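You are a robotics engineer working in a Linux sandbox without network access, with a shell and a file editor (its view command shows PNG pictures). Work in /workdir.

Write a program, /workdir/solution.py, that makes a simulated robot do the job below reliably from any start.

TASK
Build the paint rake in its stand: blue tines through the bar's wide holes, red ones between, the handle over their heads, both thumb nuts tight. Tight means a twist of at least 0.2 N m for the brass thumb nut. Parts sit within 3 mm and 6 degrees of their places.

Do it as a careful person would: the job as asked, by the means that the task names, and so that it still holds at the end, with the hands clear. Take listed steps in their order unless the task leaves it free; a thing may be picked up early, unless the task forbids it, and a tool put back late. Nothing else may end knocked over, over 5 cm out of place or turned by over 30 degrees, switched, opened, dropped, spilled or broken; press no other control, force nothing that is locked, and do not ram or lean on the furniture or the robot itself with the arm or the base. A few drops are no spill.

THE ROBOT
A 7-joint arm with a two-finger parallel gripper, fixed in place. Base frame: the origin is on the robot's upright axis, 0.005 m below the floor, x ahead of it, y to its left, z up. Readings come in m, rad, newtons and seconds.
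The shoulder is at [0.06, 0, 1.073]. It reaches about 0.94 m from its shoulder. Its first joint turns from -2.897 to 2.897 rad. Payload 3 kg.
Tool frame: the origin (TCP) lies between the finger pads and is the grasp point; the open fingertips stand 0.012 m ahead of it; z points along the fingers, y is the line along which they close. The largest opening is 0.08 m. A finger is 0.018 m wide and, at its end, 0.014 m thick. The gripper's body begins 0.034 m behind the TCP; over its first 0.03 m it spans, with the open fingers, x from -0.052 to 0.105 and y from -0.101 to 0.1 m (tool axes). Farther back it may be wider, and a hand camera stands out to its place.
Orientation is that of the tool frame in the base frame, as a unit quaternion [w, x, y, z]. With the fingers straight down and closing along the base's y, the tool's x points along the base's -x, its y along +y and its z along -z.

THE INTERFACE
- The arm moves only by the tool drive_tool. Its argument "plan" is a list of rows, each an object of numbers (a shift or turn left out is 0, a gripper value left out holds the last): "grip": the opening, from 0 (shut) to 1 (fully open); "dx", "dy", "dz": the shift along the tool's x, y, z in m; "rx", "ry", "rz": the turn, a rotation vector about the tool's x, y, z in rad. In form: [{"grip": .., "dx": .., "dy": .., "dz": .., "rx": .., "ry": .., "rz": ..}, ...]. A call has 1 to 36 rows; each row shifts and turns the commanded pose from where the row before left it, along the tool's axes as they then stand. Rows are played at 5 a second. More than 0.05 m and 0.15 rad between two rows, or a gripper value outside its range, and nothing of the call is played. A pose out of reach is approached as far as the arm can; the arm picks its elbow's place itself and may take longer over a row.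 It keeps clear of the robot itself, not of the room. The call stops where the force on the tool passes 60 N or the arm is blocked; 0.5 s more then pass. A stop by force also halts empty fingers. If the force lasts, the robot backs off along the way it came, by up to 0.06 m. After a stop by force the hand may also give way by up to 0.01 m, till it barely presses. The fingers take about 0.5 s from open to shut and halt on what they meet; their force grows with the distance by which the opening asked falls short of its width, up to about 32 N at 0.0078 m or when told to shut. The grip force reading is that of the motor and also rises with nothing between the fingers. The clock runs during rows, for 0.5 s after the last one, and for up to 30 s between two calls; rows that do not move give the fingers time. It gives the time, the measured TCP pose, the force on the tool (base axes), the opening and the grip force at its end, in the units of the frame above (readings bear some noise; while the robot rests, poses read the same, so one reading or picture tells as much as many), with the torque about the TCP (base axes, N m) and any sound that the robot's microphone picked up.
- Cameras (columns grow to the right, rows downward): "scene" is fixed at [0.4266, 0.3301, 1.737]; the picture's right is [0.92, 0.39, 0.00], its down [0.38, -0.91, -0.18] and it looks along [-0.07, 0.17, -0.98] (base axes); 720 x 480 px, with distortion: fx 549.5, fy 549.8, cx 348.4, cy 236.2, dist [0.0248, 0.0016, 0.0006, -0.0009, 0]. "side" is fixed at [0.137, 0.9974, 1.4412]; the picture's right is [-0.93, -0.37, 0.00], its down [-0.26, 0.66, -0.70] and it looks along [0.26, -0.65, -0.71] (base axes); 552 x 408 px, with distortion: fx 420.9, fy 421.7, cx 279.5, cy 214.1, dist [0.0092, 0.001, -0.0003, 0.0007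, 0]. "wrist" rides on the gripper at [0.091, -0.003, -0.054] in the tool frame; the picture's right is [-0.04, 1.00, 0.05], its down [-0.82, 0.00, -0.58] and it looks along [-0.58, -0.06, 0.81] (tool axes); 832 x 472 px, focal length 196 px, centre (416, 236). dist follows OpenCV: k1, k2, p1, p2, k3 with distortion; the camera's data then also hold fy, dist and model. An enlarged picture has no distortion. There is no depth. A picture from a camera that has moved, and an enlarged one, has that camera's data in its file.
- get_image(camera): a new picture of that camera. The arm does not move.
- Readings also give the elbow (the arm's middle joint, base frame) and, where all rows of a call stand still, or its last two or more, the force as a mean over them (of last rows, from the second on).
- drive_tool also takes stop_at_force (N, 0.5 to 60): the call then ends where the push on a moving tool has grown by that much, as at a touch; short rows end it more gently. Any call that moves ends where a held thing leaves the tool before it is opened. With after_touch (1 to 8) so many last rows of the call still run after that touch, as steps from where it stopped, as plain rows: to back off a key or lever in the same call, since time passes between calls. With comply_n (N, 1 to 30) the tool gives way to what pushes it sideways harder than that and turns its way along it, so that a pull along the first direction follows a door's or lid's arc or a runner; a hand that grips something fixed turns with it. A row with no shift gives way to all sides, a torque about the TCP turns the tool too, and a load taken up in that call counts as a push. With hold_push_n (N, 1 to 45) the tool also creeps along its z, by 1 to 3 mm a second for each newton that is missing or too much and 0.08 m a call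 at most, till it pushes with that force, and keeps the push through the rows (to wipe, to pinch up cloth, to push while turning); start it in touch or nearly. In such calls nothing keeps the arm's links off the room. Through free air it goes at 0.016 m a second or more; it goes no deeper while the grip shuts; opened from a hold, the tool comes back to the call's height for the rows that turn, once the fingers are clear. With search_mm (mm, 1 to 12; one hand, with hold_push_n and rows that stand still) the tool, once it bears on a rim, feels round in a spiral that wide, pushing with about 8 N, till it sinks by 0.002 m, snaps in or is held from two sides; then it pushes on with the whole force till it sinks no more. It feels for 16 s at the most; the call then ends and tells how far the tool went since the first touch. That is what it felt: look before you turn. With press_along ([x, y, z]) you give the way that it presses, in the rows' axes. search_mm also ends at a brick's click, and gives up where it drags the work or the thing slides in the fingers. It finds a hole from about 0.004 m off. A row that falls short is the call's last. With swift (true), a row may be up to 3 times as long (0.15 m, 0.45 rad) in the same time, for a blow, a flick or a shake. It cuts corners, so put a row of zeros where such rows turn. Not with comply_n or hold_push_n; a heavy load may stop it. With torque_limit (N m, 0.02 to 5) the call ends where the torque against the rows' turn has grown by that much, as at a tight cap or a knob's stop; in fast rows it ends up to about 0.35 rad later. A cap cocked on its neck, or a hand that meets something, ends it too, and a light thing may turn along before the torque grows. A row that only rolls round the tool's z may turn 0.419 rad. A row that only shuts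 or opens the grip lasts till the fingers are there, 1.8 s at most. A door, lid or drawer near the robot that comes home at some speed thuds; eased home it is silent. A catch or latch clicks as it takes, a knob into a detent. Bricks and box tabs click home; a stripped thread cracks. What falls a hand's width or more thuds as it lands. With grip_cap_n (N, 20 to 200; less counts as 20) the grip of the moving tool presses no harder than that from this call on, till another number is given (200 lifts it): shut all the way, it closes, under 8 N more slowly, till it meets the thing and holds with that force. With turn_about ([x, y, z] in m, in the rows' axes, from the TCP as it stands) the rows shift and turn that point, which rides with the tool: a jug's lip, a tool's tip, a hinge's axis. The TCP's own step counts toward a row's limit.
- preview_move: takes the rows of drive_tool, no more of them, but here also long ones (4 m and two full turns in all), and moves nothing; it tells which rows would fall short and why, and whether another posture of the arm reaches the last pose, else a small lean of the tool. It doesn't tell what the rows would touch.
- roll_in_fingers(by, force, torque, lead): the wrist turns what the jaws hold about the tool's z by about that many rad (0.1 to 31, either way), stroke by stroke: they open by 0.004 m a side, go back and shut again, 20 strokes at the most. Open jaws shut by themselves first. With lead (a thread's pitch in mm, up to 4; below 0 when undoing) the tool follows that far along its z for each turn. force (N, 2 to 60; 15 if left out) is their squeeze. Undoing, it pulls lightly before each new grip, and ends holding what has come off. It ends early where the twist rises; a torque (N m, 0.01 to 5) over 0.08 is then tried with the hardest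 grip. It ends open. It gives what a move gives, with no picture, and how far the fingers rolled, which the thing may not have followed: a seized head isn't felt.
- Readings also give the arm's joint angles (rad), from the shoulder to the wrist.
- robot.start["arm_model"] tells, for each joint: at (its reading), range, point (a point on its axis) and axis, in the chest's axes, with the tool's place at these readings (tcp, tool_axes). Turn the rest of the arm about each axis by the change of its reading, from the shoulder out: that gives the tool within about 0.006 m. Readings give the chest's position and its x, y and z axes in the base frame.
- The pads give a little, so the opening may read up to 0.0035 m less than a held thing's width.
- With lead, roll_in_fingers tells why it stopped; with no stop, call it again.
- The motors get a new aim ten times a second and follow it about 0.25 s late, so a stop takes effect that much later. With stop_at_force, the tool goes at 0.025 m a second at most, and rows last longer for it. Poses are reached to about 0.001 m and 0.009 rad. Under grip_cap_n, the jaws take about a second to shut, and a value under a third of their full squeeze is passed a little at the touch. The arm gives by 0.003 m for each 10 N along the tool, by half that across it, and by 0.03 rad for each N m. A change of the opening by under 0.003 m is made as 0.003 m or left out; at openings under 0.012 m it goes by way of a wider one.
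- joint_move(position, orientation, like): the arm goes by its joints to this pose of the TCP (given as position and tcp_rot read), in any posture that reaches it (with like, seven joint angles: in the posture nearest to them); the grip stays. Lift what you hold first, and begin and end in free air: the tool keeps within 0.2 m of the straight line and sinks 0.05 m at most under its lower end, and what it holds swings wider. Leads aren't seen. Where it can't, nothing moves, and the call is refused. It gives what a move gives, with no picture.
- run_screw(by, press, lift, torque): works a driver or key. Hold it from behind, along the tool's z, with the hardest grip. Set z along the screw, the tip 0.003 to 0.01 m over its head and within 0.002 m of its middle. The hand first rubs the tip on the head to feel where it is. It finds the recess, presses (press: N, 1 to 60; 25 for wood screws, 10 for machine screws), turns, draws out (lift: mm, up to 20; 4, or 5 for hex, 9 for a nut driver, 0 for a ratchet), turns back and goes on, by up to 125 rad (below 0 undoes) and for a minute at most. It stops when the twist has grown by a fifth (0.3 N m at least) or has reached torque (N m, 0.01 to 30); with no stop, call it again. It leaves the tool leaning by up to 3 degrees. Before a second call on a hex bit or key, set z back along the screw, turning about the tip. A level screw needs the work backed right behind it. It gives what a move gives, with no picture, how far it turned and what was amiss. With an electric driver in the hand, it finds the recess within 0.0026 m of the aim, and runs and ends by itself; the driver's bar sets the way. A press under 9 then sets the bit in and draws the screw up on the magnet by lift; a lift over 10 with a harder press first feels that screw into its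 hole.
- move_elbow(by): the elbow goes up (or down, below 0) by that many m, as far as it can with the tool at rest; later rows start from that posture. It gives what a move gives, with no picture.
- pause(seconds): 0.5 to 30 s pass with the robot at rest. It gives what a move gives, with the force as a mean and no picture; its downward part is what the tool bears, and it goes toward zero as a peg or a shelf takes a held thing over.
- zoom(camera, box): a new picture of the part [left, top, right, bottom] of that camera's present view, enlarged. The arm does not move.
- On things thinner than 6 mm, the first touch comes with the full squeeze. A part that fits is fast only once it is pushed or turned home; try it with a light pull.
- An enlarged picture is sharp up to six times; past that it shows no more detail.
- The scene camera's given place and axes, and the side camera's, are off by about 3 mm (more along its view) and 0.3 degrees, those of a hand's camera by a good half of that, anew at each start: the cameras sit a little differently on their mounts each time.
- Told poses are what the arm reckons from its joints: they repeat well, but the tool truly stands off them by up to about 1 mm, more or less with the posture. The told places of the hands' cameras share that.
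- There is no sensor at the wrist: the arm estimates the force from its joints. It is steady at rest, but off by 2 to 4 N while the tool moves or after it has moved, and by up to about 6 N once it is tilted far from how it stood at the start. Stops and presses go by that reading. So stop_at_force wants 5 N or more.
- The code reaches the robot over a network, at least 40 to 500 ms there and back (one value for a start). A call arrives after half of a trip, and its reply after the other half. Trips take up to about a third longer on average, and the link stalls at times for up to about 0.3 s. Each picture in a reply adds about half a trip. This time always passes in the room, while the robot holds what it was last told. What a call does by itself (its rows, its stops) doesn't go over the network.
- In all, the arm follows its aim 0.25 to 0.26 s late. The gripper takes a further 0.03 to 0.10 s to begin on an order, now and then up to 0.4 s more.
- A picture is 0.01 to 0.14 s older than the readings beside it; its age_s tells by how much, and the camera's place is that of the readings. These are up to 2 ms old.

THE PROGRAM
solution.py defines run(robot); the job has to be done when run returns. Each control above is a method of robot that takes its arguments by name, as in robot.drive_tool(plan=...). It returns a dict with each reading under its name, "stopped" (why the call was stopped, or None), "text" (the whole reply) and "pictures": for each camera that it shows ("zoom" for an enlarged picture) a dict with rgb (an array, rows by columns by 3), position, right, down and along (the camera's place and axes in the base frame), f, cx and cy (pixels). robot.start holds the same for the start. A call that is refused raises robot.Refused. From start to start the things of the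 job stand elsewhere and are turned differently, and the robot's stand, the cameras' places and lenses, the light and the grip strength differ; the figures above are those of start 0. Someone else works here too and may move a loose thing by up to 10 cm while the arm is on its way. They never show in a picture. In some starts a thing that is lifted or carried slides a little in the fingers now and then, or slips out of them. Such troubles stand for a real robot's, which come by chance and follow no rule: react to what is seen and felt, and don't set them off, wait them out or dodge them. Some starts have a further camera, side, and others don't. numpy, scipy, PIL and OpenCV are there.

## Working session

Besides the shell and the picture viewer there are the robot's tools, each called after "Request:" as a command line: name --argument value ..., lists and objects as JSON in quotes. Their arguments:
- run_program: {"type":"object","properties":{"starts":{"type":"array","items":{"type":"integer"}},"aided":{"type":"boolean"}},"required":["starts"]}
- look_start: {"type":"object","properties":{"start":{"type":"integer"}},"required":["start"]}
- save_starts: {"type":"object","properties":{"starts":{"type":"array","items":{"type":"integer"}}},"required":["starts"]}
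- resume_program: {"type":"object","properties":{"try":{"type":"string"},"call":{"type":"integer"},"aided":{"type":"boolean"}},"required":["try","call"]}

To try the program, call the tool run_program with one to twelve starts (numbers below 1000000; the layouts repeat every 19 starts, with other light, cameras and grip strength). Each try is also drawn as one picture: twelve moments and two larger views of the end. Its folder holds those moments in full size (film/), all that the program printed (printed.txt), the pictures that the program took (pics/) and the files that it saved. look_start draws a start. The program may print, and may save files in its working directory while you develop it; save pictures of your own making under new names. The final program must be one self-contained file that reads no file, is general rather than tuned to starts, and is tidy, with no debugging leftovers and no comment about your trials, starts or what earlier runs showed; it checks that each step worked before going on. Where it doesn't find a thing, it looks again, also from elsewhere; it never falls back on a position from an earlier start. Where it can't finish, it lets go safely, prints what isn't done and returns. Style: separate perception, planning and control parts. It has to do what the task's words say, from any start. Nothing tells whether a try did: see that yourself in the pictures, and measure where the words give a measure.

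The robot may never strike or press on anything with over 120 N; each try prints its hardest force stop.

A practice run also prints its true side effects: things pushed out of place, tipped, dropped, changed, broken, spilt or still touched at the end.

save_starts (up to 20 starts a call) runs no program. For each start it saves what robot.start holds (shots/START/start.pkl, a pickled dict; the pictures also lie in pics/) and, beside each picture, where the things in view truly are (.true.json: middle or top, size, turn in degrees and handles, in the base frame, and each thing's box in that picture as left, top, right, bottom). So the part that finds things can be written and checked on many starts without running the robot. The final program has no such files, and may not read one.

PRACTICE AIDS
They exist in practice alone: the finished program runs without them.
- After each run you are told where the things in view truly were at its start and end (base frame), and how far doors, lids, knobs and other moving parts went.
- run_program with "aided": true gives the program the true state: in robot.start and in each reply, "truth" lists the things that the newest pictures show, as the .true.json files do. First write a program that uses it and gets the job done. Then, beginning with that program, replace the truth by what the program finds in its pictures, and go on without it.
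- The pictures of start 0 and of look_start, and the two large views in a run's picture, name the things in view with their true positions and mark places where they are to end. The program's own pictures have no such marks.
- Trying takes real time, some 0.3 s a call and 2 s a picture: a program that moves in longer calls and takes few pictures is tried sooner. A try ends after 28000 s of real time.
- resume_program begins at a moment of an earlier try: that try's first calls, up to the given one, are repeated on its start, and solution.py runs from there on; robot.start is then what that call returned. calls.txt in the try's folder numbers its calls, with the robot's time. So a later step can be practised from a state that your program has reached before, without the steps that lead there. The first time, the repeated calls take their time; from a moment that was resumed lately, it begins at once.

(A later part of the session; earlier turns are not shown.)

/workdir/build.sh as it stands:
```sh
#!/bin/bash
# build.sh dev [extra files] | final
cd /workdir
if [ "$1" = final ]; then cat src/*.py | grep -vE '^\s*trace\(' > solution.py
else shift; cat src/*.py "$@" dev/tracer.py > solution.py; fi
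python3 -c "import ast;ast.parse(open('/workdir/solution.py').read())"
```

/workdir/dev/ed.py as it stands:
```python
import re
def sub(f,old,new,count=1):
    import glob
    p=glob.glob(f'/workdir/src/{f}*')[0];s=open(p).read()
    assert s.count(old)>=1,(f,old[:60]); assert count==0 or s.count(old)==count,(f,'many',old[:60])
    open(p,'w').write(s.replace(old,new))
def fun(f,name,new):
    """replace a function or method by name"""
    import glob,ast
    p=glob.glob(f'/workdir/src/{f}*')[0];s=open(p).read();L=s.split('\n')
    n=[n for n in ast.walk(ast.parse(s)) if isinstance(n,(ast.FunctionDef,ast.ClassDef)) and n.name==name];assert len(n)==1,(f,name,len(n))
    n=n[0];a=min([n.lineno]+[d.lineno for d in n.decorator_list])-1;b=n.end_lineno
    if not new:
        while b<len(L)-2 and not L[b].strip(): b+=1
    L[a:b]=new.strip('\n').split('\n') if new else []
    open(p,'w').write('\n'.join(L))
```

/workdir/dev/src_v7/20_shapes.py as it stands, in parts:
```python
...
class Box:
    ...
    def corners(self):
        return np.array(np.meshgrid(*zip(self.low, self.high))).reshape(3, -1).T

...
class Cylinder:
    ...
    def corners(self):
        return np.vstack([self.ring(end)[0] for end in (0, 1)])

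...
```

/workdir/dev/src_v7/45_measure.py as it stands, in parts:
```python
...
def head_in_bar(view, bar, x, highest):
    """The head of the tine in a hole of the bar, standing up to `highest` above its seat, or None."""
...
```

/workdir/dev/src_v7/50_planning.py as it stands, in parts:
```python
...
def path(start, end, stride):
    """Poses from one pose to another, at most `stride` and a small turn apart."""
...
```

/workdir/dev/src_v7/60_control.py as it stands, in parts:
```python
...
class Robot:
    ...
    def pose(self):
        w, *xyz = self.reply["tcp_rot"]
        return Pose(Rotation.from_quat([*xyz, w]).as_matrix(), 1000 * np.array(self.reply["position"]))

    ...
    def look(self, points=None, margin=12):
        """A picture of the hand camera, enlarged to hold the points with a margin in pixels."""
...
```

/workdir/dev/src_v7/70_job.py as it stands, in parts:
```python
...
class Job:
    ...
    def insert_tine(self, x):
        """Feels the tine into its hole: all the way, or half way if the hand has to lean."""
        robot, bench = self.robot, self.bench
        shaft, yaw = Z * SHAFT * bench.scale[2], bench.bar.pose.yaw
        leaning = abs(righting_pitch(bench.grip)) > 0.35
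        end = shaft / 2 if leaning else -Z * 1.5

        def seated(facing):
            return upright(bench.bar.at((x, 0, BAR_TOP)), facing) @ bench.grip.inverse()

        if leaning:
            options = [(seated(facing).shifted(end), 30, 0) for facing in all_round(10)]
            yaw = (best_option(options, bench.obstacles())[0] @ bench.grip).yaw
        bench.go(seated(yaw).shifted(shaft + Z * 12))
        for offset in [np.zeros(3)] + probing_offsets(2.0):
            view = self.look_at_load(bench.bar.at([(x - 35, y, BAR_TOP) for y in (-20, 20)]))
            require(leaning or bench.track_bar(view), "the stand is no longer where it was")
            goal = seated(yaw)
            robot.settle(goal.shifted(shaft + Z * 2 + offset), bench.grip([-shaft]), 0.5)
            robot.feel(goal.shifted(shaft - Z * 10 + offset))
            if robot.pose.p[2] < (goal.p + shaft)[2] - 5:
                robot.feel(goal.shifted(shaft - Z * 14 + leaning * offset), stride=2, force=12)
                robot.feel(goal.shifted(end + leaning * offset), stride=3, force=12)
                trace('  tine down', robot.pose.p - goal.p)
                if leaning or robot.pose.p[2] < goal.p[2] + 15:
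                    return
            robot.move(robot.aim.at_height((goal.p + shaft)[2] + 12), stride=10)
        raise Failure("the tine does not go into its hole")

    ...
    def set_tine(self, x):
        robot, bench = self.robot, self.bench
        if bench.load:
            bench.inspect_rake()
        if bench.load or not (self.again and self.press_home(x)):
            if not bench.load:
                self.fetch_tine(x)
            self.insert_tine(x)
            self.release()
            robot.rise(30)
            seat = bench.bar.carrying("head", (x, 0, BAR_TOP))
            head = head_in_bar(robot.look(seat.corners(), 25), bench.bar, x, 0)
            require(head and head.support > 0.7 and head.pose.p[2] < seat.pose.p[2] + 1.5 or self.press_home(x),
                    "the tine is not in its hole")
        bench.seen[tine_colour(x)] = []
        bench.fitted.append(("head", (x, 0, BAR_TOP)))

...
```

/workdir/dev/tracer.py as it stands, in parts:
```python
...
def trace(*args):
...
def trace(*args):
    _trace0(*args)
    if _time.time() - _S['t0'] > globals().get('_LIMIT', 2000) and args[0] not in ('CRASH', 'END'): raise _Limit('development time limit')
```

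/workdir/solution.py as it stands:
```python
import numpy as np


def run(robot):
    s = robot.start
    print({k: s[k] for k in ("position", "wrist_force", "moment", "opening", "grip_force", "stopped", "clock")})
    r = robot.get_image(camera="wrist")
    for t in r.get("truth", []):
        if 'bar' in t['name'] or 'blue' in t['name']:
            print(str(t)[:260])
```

```bash
cd /workdir && cp dev/final_036.py solution.py && sed -n 1,75p src/20_shapes.py && cat src/50_planning.py
```

```text
# =============================================================================
# Perception: models of the parts
# =============================================================================

FROM_ABOVE = 1000 * (X + Z)


class Box:
    """A solid block.  Its outline leaves out `margin` at each end of an edge."""

    def __init__(self, xs, ys, zs, weight=1.0, margin=1.5):
        self.low, self.high = np.sort(np.array([xs, ys, zs], float)).T
        self.weight = weight
        points, tangents = [], []
        for axis in range(3):
            span = self.high[axis] - self.low[axis]
            count = int(np.clip(span / 3, 2, 30))
            along = np.linspace(self.low[axis] + margin, self.high[axis] - margin, count)
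            for corner in self.corners():
                if corner[axis] == self.low[axis]:
                    edge = np.tile(corner, (count, 1))
                    edge[:, axis] = along
                    points.append(edge)
                    tangents.append(np.tile(np.eye(3)[axis], (count, 1)))
        self.edges = np.vstack(points), np.vstack(tangents)

    def corners(self):
        return np.array(np.meshgrid(*zip(self.low, self.high))).reshape(3, -1).T

    def outline(self, eye):
        return self.edges

    def hides(self, points, eye):
        enter, leave = slab(points, eye - points, self.low + 0.05, self.high - 0.05)
        return np.maximum(enter.max(1), 0) < np.minimum(leave.min(1), 1)


class Cylinder:
    """A solid upright cylinder or cone.  `rims` tells which of its ends show an edge."""

    def __init__(self, x, radii, zs, weight=1.0, rims=(0, 1)):
        self.centre, self.radii, self.zs = X * x, np.ones(2) * radii, zs
        self.weight, self.rims = weight, rims

    def ring(self, end):
        return circle(self.centre + Z * self.zs[end], self.radii[end])

    def corners(self):
        return np.vstack([self.ring(end)[0] for end in (0, 1)])

    def outline(self, eye):
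        low, high = self.zs
        flare = (self.radii[1] - self.radii[0]) / (high - low)
        sight = eye - self.centre
        cosine = (self.radii[0] + flare * (sight[2] - low)) / max(length(sight[:2]), 1e-6)
        spread = np.arccos(np.clip(cosine, -1, 1))
        count = int(np.clip((high - low) / 1.5, 3, 16)) if abs(cosine) < 1 else 0
        rises = (high - low) * np.linspace(0.15, 0.85, count)
        lines = [self.ring(end) for end in self.rims]
        for angle in np.arctan2(sight[1], sight[0]) + np.array([-spread, spread]):
            spoke = heading(angle)
            foot, slope = self.centre + Z * low + self.radii[0] * spoke, Z + flare * spoke
            lines.append((foot + np.outer(rises, slope), np.tile(slope, (count, 1))))
        return tuple(np.vstack(column) for column in zip(*lines))

    def hides(self, points, eye):
        start, ray = points - self.centre, eye - points
        a = (ray[:, :2] ** 2).sum(1) + 1e-9
        b = (start[:, :2] * ray[:, :2]).sum(1)
        c = (start[:, :2] ** 2).sum(1) - (self.radii.min() - 0.05) ** 2
        root = np.sqrt(np.maximum(b * b - a * c, 0))
        enter, leave = slab(start[:, 2], ray[:, 2], self.zs[0] + 0.05, self.zs[1] - 0.05)
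        enter, leave = np.maximum(enter, (-b - root) / a), np.minimum(leave, (-b + root) / a)
        return np.maximum(enter, 0) < np.minimum(leave, 1)

# =============================================================================
# Planning
# =============================================================================

SHOULDER = np.array([60.0, 0.0, 1073.0])
WRIST_BACK, WRIST_ASIDE = 207, 88       # from the TCP to the centre of the wrist
UPPER_ARM, FOREARM, FOREARM_KINK = 327, 393, 0.21
LEAST_REACH, EASY_REACH, FULL_REACH = 300, 706, 715     # from the shoulder to the centre of the wrist
ROLL_MIDDLE, ROLL_RANGE = 0.785, 2.6    # of the last joint, counted from the arm's bearing
FINGERS_DOWN = np.diag([-1.0, 1.0, -1.0])
CAMERA = Box((20, 112), (-18, 18), (-100, -44))
SLEEVE, SLEEVE_ROUNDING = Box((-FOREARM, 12), (-25, 100), (-12, 12)), 38    # the forearm, from the wrist's centre
LEAST_PITCH, MOST_PITCH, MOST_LEAN = -0.5, 0.8, 0.56    # at which the hand still clears the table under its fingers
WIDEST = 80
NUT_GRASP = FINGERTIP + 3.2             # the TCP's height above a nut's foot while it is turned


def all_round(degrees):
    return np.radians(np.arange(0, 360, degrees))


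def either_side(angle, *offsets):
    return [angle + side * offset for offset, side in product(offsets, (1, -1))]


def bearing(point):
    return float(np.arctan2(point[1] - SHOULDER[1], point[0] - SHOULDER[0]))


def tool_at(position, facing, pitch=0.0):
    """Fingers down and the camera looking towards `facing`; a pitch lifts the camera."""
    return Pose(turn(Z * facing) @ FINGERS_DOWN @ turn(Y * pitch), np.array(position, float))


def wrist_roll(position, facing):
    """How far the last joint is from the middle of its range."""
    return wrap(facing - bearing(position) - ROLL_MIDDLE)


def facing_and_lean(tool):
    """The tool's yaw, unwrapped as the last joint demands, and the turn that leans it."""
    axis = np.cross(-Z, tool.R[:, 2])
    lean = unit(axis) * np.arctan2(length(axis), -tool.R[2, 2])
    facing = Pose(turn(-lean) @ tool.R @ FINGERS_DOWN).yaw
    return bearing(tool.p) + ROLL_MIDDLE + wrist_roll(tool.p, facing), lean


def facing_along(part):
    """That direction along a part which leaves the last joint more room."""
    return min((part.pose.yaw, part.pose.yaw + np.pi), key=lambda yaw: abs(wrist_roll(part.pose.p, yaw)))


def facing_across(part):
    """That direction across a part which leads away from the robot."""
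    return bearing(part.pose.p) + wrap(part.pose.yaw + np.pi / 2 - bearing(part.pose.p), np.pi)


def turned_towards(part, yaw):
    """A part that is the same from both ends, with its x axis nearest to a yaw."""
    flipped = abs(wrap(part.pose.yaw - yaw)) > np.pi / 2
    return part.placed(part.pose @ Pose(turn(Z * np.pi * flipped)))


def wrist_centre(tool):
    """Where the wrist's centre lies from the shoulder."""
    axis = tool.R[:, 2]
    behind = tool.p - WRIST_BACK * axis - SHOULDER
    return behind - WRIST_ASIDE * unit(behind - (behind @ axis) * axis)


def stretch(tool):
    return length(wrist_centre(tool))


def forearm(centre):
    """The forearm's direction with the elbow up."""
    cosine = (centre @ centre + FOREARM ** 2 - UPPER_ARM ** 2) / (2 * length(centre) * FOREARM)
    return turn((np.arccos(np.clip(cosine, -1, 1)) + FOREARM_KINK) * unit(np.cross(Z, centre))) @ unit(centre)


def within_reach(tool, reach=EASY_REACH):
    """The pose, drawn towards the robot as far as the arm needs."""
    for _ in range(500):
        if stretch(tool) > reach:
            tool = tool.shifted(-2 * heading(bearing(tool.p)))
    return tool


def pull_needed(points):
    """The shift that brings the farthest of some points within reach of the upright tool."""
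    tool = max((tool_at(point, 0) for point in points), key=stretch)
    return np.zeros(3) if stretch(tool) < FULL_REACH else within_reach(tool).p - tool.p


def path(start, end, stride):
    """Poses from one pose to another, at most `stride` and a small turn apart."""
    (facing0, lean0), (facing1, lean1) = facing_and_lean(start), facing_and_lean(end)
    swing = abs(facing1 - facing0) + length(lean1 - lean0)
    count = int(max(length(end.p - start.p) / stride, swing / 0.14)) + 1
    return [Pose(turn(lean0 + t * (lean1 - lean0)) @ tool_at(end.p, facing0 + t * (facing1 - facing0)).R,
                 start.p + t * (end.p - start.p)) for t in np.arange(1, count + 1) / count]


def spin(start, angle, stride=0.41):
    """Poses that only roll the tool about its own axis."""
    count = int(abs(angle) / stride) + 1
    return [start @ Pose(turn(Z * angle * t)) for t in np.arange(1, count + 1) / count]


def viewpoint(target, facing, height, ahead=0.25):
    """The tool `height` above a point, which the camera sees `ahead` of straight down (a slope)."""
    facing = bearing(target) + ROLL_MIDDLE + np.clip(wrist_roll(target, facing), -ROLL_RANGE, ROLL_RANGE)
    return within_reach(tool_at(target + Z * height + heading(facing) * (90 - ahead * (height + 54)), facing))


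def calibration_poses(bar):
    """Shifted, leant and turned views of the bar, which between them fix the camera's mount."""
    top, facing = bar.at(Z * BAR_TOP), facing_across(bar)
    middle = viewpoint(top, facing, 150)
    poses = [viewpoint(top, facing - 1.2, 150, 0.55)] if wrist_roll(top, facing) > 1.2 - ROLL_RANGE else []
    poses += [within_reach(middle.nudged(step)) for step in (
        (0, -110, 0, 0, 0, 0), (0, -55, 0, -0.35, 0, 0), (0, 55, 0, 0.35, 0, 0), (0, 110, 0, 0, 0, 0))]
    return poses + [viewpoint(top, facing + angle, 150, 0.55) for angle in (1.2, 2.4)]


def distance_to(box, points):
    """Distances from points to a box, below zero inside it."""
    beyond = np.maximum(box.low - points, points - box.high)
    return np.linalg.norm(np.maximum(beyond, 0), axis=1) + np.minimum(beyond.max(1), 0)


def clearance(tool, opening, obstacles):
    """The least distance from the hand to some points as it comes down to a pose."""
    near = obstacles[np.linalg.norm((obstacles - tool.p)[:, :2], axis=1) < 190]
    boxes = hand_model(tool, opening).shape + [CAMERA]
    points = tool.inverse()(np.vstack([near, near - Z * 25, near - Z * 60]))
    points = points[points[:, 2] < 40]
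    return min(distance_to(box, points).min(initial=100) for box in boxes)


def forearm_clearance(tool, obstacles):
    centre = wrist_centre(tool)
    along = forearm(centre)
    hinge = unit(np.cross(along, tool.R[:, 2]))
    frame = Pose(np.column_stack([along, hinge, np.cross(along, hinge)]), SHOULDER + centre)
    return distance_to(SLEEVE, frame.inverse()(obstacles)).min(initial=100) - SLEEVE_ROUNDING


def strain(tool):
    """A cost for coming near the ends of the arm's reach or of its last joint, or near a straight wrist."""
    (facing, lean), centre = facing_and_lean(tool), wrist_centre(tool)
    bend, aside, _ = turn(-Z * bearing(tool.p)) @ turn(-lean) @ forearm(centre)
    rolls = wrist_roll(tool.p, facing) - np.array([0, np.arctan2(aside, max(bend, 0.3))])
    reach = length(centre)
    excesses = (reach - EASY_REACH, reach - FULL_REACH, LEAST_REACH - reach, max(abs(rolls)) - ROLL_RANGE, 0.2 - bend)
    return np.maximum(excesses, 0) @ (1, 200, 2, 10000, 300)


def crowding(tool, opening, obstacles):
    """A cost for coming near obstacles, above all with the forearm, which feels no touch."""
    hand, arm = clearance(tool, opening, obstacles), forearm_clearance(tool, obstacles)
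    return np.maximum((4 - hand, 20 - hand, 5 - arm, 25 - arm), 0) @ (30, 0.5, 100, 0.7)


def best_option(options, obstacles):
    """Of (tool pose, opening, drawback) options, the best for room, reach and drawback."""
    best, least = None, np.inf
    for cost, index in sorted((strain(tool) + drawback, index) for index, (tool, _, drawback) in enumerate(options)):
        if cost >= least:
            break
        cost += crowding(*options[index][:2], obstacles)
        if cost < least:
            best, least = options[index], cost
    trace('      option', best[0], best[1], 'stretch', stretch(best[0]), 'room', clearance(*best[:2], obstacles), 'cost', least)
    return best[:2]


def lowest_grasp(pitch):
    """How high the TCP is when the fingers' lowest corner is a millimetre off the ground."""
    return 1 + FINGERTIP * np.cos(pitch) + 9 * abs(np.sin(pitch))


def lengthwise_grasps(part, width, foot, offsets, leans):
    """Grasps across a long part, `offsets` ahead of its middle; the first offset is the best."""
    options = []
    for facing, offset, pitch, lean in product(part.pose.yaw + np.array([0, np.pi]), offsets, (0, -0.2, 0.2), leans):
        grasp = tool_at((offset, 0, foot * part.scale[2] + lowest_grasp(pitch)), 0, pitch) @ Pose(turn(X * lean))
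        drawback = 0.2 * abs(offset - offsets[0]) + 4 * abs(wrist_roll(part.pose.p, facing))
        options.append((turned_towards(part, facing).pose @ grasp, width * part.scale[1] + 16,
                        drawback + 300 * (abs(pitch) + abs(lean))))
    return options


def bar_grasps(bar):
    return lengthwise_grasps(bar, BAR_WIDTH, 0.5, (0, *range(-60, 61, 5)), (0,))


def handle_grasps(handle):
    return lengthwise_grasps(handle, GRIP_WIDTH, 16, (-15, -25, 0, 15), (0, -0.15, 0.15, -0.3, 0.3))


def quarter_turns(part):
    """By how many quarter turns a long part has rolled over."""
    return round(np.arctan2(part.pose.R[2, 1], part.pose.R[2, 2]) / (np.pi / 2))


def edge_grasps(kind, part):
    """Shallow grasps of the upper edge of a long part that has rolled over."""
    roll = turn(-X * quarter_turns(part) * np.pi / 2)
    half = np.array([0, BAR_WIDTH, PLATES[kind]]) * part.scale / 2
    top = half * (Z + roll[:, 2])
    return [(part.pose @ Pose(roll, top) @ tool_at((x * part.scale[0], 0, FINGERTIP - 9), facing),
             2 * abs(half @ roll[:, 1]) + 14, abs(x) / 5)
            for x, facing in product((0, -28, 28, -56, 56) if kind == "bar" else (-66, 66), (0, np.pi))]


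def low_grasp(part, facing, pitch):
    """The tool over the middle of a part, with the fingers as far down its sides as they go."""
    return tool_at((*part.middle[:2], part.foot + lowest_grasp(pitch)), facing, pitch)


def unlike(options, tools):
    """The options, with a drawback for resembling some poses of the tool."""
    def resemblance(tool, other):
        return length(tool.p - other.p) < 20 and np.trace(tool.R.T @ other.R) > 1 + 2 * np.cos(0.5)

    return [(tool, opening, drawback + 60 * sum(resemblance(tool, other) for other in tools))
            for tool, opening, drawback in options]


def upright_grasps(part, opening, facing):
    """Grasps of a round part from all sides; `facing` is the best."""
    return [(low_grasp(part, yaw, 0), opening, 2 * abs(wrist_roll(part.pose.p, yaw) - wrist_roll(part.pose.p, facing)))
            for yaw in facing + all_round(10)]


def righting_grasps(part, opening):
    """Grasps of a round part that has fallen over, leaning so that the hand can turn it upright."""
    axis = part.pose.R[:, 2]
    facings = all_round(10) if axis[2] < -0.9 else [np.arctan2(axis[1], axis[0])]
    steepest = min(MOST_PITCH, part.pose.tilt)
    return [(low_grasp(part, facing, steepest - less), opening, 100 * less)
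            for facing, less in product(facings, (0, 0.1))]


def makeshift_grasps(part, offsets=(0,), reluctance=50):
    """Grasps from any side, leaning or off centre, that serve to bring a round part to a better place."""
    corners, options = part.corners(), []
    spot = np.append(part.middle[:2], part.foot)
    for facing in all_round(6):
        side = heading(facing + np.pi / 2)
        width, skew = np.ptp(corners @ side), abs(side @ part.pose.R[:, 2])
        for pitch, offset in product(np.arange(LEAST_PITCH + 0.1, MOST_PITCH + 0.01, 0.1), offsets):
            options.append((tool_at(spot + side * offset + Z * lowest_grasp(pitch), facing, pitch),
                            min(width + 13 + 2 * abs(offset), WIDEST),
                            reluctance + 15 * abs(pitch) + (20 if skew > 0.985 else 40 * skew) + abs(offset) / 2))
    return options


def fallen_tine_grasps(tine, reluctance):
    head = tine.carrying("head", (0, 0, 0))
    beside_shaft = [option for option in makeshift_grasps(head, (0, -12, 12), reluctance)
                    if abs(option[0].R[:, 1] @ tine.pose.R[:, 2]) < 0.65]
    return righting_grasps(head, 28) + makeshift_grasps(tine, (0,), reluctance) + beside_shaft


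def raking_options(part):
    """Poses that set the tip of one wide open finger on a part that cannot be grasped where it lies."""
    hull = part.without_studs().hull()
    top = hull[hull[:, 2] > hull[:, 2].max() - 1.5]
    top = np.append(top[:, :2].mean(0), top[:, 2].max())
    options = []
    for facing, pitch, side in product(all_round(6), (-0.4, 0, 0.4, 0.6, 0.8, 1.0), (-1, 1)):
        fingertip = np.array([-9 * np.sign(pitch), side * (WIDEST / 2 + 4), FINGERTIP])
        options.append((tool_at(top, facing, pitch) @ Pose(p=-fingertip), WIDEST, 10 * abs(pitch)))
    return options


def raking_plan(part, spots, obstacles):
    """A pose that touches a part, and a shift that takes it into the open, within reach and towards known places."""
    crowd, table, options = KDTree(obstacles[:, :2]), KDTree(spots or [SHOULDER]), raking_options(part)

    def drawback(shift):
        way = np.linspace(part.middle, part.middle + shift, 7)
        rooms = crowd.query(way[:, :2])[0]
        return (max(60 - rooms[-1], 0) + 10 * max(min(rooms[0], 25) - rooms.min(), 0)
                + 2 * max(stretch(tool_at(way[-1], 0)) - 650, 0) + 0.5 * table.query(way[-1])[0])

    def plan(shift):
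        passed = np.vstack([obstacles - share * shift for share in (0, 0.5, 1)])
        touch, _ = best_option(options, passed)
        return drawback(shift) + strain(touch) + crowding(touch, WIDEST, passed), touch, shift

    shifts = sorted((60 * heading(angle) for angle in all_round(20)), key=drawback)[:4]
    return min(map(plan, shifts), key=lambda candidate: candidate[0])[1:]


def parking_options(load, attitude, opening, spots, obstacles):
    """Poses that put a load on the table where it is easy to take again.

    The load is given in the tool's frame, and `attitude` turns the tool from upright.
    """
    crowd, table, options = KDTree(obstacles[:, :2]), KDTree(spots), []
    is_round = np.ptp(load.corners(), axis=0).max() < WIDEST
    for spot, facing in product(spots, all_round(15)):
        tool = tool_at(spot, facing) @ Pose(attitude)
        hang = tool.p[2] - load.placed(tool @ load.pose).foot
        tool = tool.shifted(Z * max(hang, lowest_grasp(np.arcsin(tool.R[2, 0])) - 1))
        part = load.placed(tool @ load.pose)
        room = crowd.query(part.hull()[:, :2])[0].min()
        drawback = max(70 - room, 0.1 * (room - 70), 20 * (25 - room)) + max(stretch(tool_at(spot, 0)) - 650, 0)
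        drawback += table.query(part.corners())[0].max()
        if is_round and part.pose.tilt > 0.5:
            again = righting_grasps(part, opening)[0][0]
            drawback += strain(again) + crowding(again, opening, obstacles)
        options.append((tool, opening, drawback))
    return options


def settled_grip(tool, part):
    """The part's pose in the tool's frame once the pads have squared and centred it."""
    grip = tool.inverse() @ part.pose
    if abs(grip.R[1, 2]) > 0.9:
        return grip
    axis = unit(grip.R[:, 2] * [1, 0, 1])
    return Pose(np.column_stack([np.cross(Y, axis), Y, axis]), grip.p * [1, 0, 1])


def righting_pitch(grip):
    """The tool's pitch at which what it holds is upright."""
    return float(np.arctan2(grip.R[0, 2], -grip.R[2, 2]))


def free_arc(point, opening, obstacles):
    """The widest range of facings (least, most) through which the upright hand can turn at a point."""
    facings = bearing(point) + ROLL_MIDDLE + np.linspace(-2.3, 2.3, 47)
    rooms = np.array([clearance(tool_at(point, facing), opening, obstacles) for facing in facings])
    free = np.flatnonzero(rooms >= min(3, np.median(rooms)))
    arc = max(np.split(free, np.flatnonzero(np.diff(free) > 1) + 1), key=len)
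    return facings[arc[0]], facings[arc[-1]]


def probing_offsets(step):
    """Where to try a fit: at the aim, then on opposite sides of it in two rings."""
    return [np.zeros(3)] + [side * step * radius * heading(start + third * np.pi / 3)
                            for (radius, start), third, side in product(((1, 0), (1.8, 0.5)), range(3), (1, -1))]
```

```bash
cd /workdir && cat lg.sh; grep -h "tine down" runs/035_start*/printed.txt runs/035_start*/*.txt 2>/dev/null | head -80; ls runs/035_start* | head -20
```

```text
#!/bin/bash
# lg.sh RUN [pattern] : the log without calls
f=$(ls -d /workdir/runs/${1/_/_start})/log.txt
grep -vE '^  #|^  truth|^      moved|^    settle|sighting|  scan' $f | grep -E "${2:-.}" | cut -c1-${W:-230}
  tine down [-0.05  0.06 -0.09]
  tine down [-0.25  0.24 -0.63]
  tine down [ 0.21  0.49 -0.12]
  tine down [ 0.18 -0.01 -0.1 ]
  tine down [-0.3   0.74  0.2 ]
  tine down [-0.1   0.03  0.17]
  tine down [ 0.29  0.6  -0.35]
  tine down [ 0.2  -0.04 -0.33]
  tine down [ 0.39  0.14 -0.51]
  tine down [ 0.13  0.21 -0.31]
  tine down [-0.38  0.59 -0.55]
  tine down [-0.21  0.46 -0.09]
  tine down [-0.18  0.61 -0.47]
  tine down [ 0.   -0.22  0.01]
  tine down [-0.09 -0.17 -0.46]
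  tine down [ 0.51  0.21 -0.37]
  tine down [-0.15  0.3  -0.18]
  tine down [-0.04 -0.36  0.05]
  tine down [-0.25  0.9  -0.7 ]
  tine down [-0.5   0.69 -0.67]
  tine down [-0.09  0.84 -1.1 ]
  tine down [-0.25  0.07 -0.78]
  tine down [-0.15  0.13 -0.89]
  tine down [-0.13  0.95 -0.7 ]
  tine down [-1.09  0.58 -0.81]
  tine down [-0.54  0.91 -0.2 ]
  tine down [ 0.04 -0.06 -0.31]
  tine down [-0.58  0.06 -0.27]
  tine down [-0.14  0.36 -0.64]
  tine down [-0.91  0.55 -0.78]
  tine down [-0.1   0.68 -0.5 ]
  tine down [-0.84  0.92 -0.61]
  tine down [ 0.39  0.06 -0.68]
  tine down [-0.38 -0.72 -1.14]
  tine down [ 0.33  0.45 -0.5 ]
  tine down [-0.85  0.21 -0.13]
  tine down [-0.52  0.26 -0.74]
  tine down [-0.06  0.08 -0.66]
  tine down [-0.4   0.53 -1.12]
  tine down [-0.44  0.51 -1.22]
  tine down [-0.16  0.51 -0.47]
  tine down [-0.09  0.33 -0.6 ]
  tine down [-0.19  0.69  0.85]
  tine down [-0.05  0.55  0.66]
  tine down [-0.15  0.77  0.72]
  tine down [-0.02  0.86  0.57]
  tine down [ 0.18 -0.04  0.29]
  tine down [-0.29  0.71  0.94]
  tine down [-0.81  0.78 -0.37]
  tine down [-0.31 -0.19 -0.09]
  tine down [ 0.07  0.49 -0.19]
  tine down [-0.07  0.45 -0.08]
  tine down [-0.28 -0.02  0.01]
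  tine down [ 0.14  0.34 -0.13]
  tine down [0.36 0.27 0.  ]
  tine down [ 0.25  0.7  -0.75]
  tine down [-0.35  0.11 -0.45]
  tine down [ 0.26  0.04 -0.37]
  tine down [0.58 0.6  0.77]
  tine down [0.48 0.5  0.2 ]
  tine down [-0.83  0.33 -0.94]
  tine down [-0.28  0.32 -0.83]
  tine down [-0.09  0.03 -0.85]
  tine down [-0.21  0.15 -0.71]
  tine down [-0.26  0.55 -0.84]
  tine down [-0.39  0.37 -0.82]
  tine down [-0.55 -0.36 -0.29]
  tine down [-0.23  0.32 -0.19]
  tine down [0.53 0.29 0.5 ]
  tine down [-0.29  0.53 -0.34]
  tine down [ 0.64 -0.45  0.19]
  tine down [0.43 0.14 0.2 ]
runs/035_start119:
calls.txt
film
film.png
log.txt
pics
printed.txt
rec.pkl
solution.py
state_114.txt
state_130.txt
state_147.txt
state_167.txt
state_2.txt
state_221.txt
state_27.txt
state_284.txt
state_407.txt
state_44.txt
state_65.txt
```

```bash
cd /workdir && python3 - <<'EOF'
import sys
sys.path.insert(0,'dev')
from ed import *
sub('70','''        """Feels the tine into its hole: all the way, or half way if the hand has to lean."""''',
 '''        """Feels the tine into its hole, as far as leaves the fingertips clear of the bar."""''')
sub('70','''end = shaft / 2 if leaning else -Z * 1.5''','''end = shaft / 2 if leaning else Z * 1.5''')
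sub('70','''            head = head_in_bar(robot.look(seat.corners(), 25), bench.bar, x, 0)
''','''            head = head_in_bar(robot.look(seat.corners(), 25), bench.bar, x, 0)
            trace('  head', head and head.support, head and head.pose.p - seat.pose.p)
''')
EOF
./build.sh dev && python3 dev/undef.py
```

```text
(no output)
```

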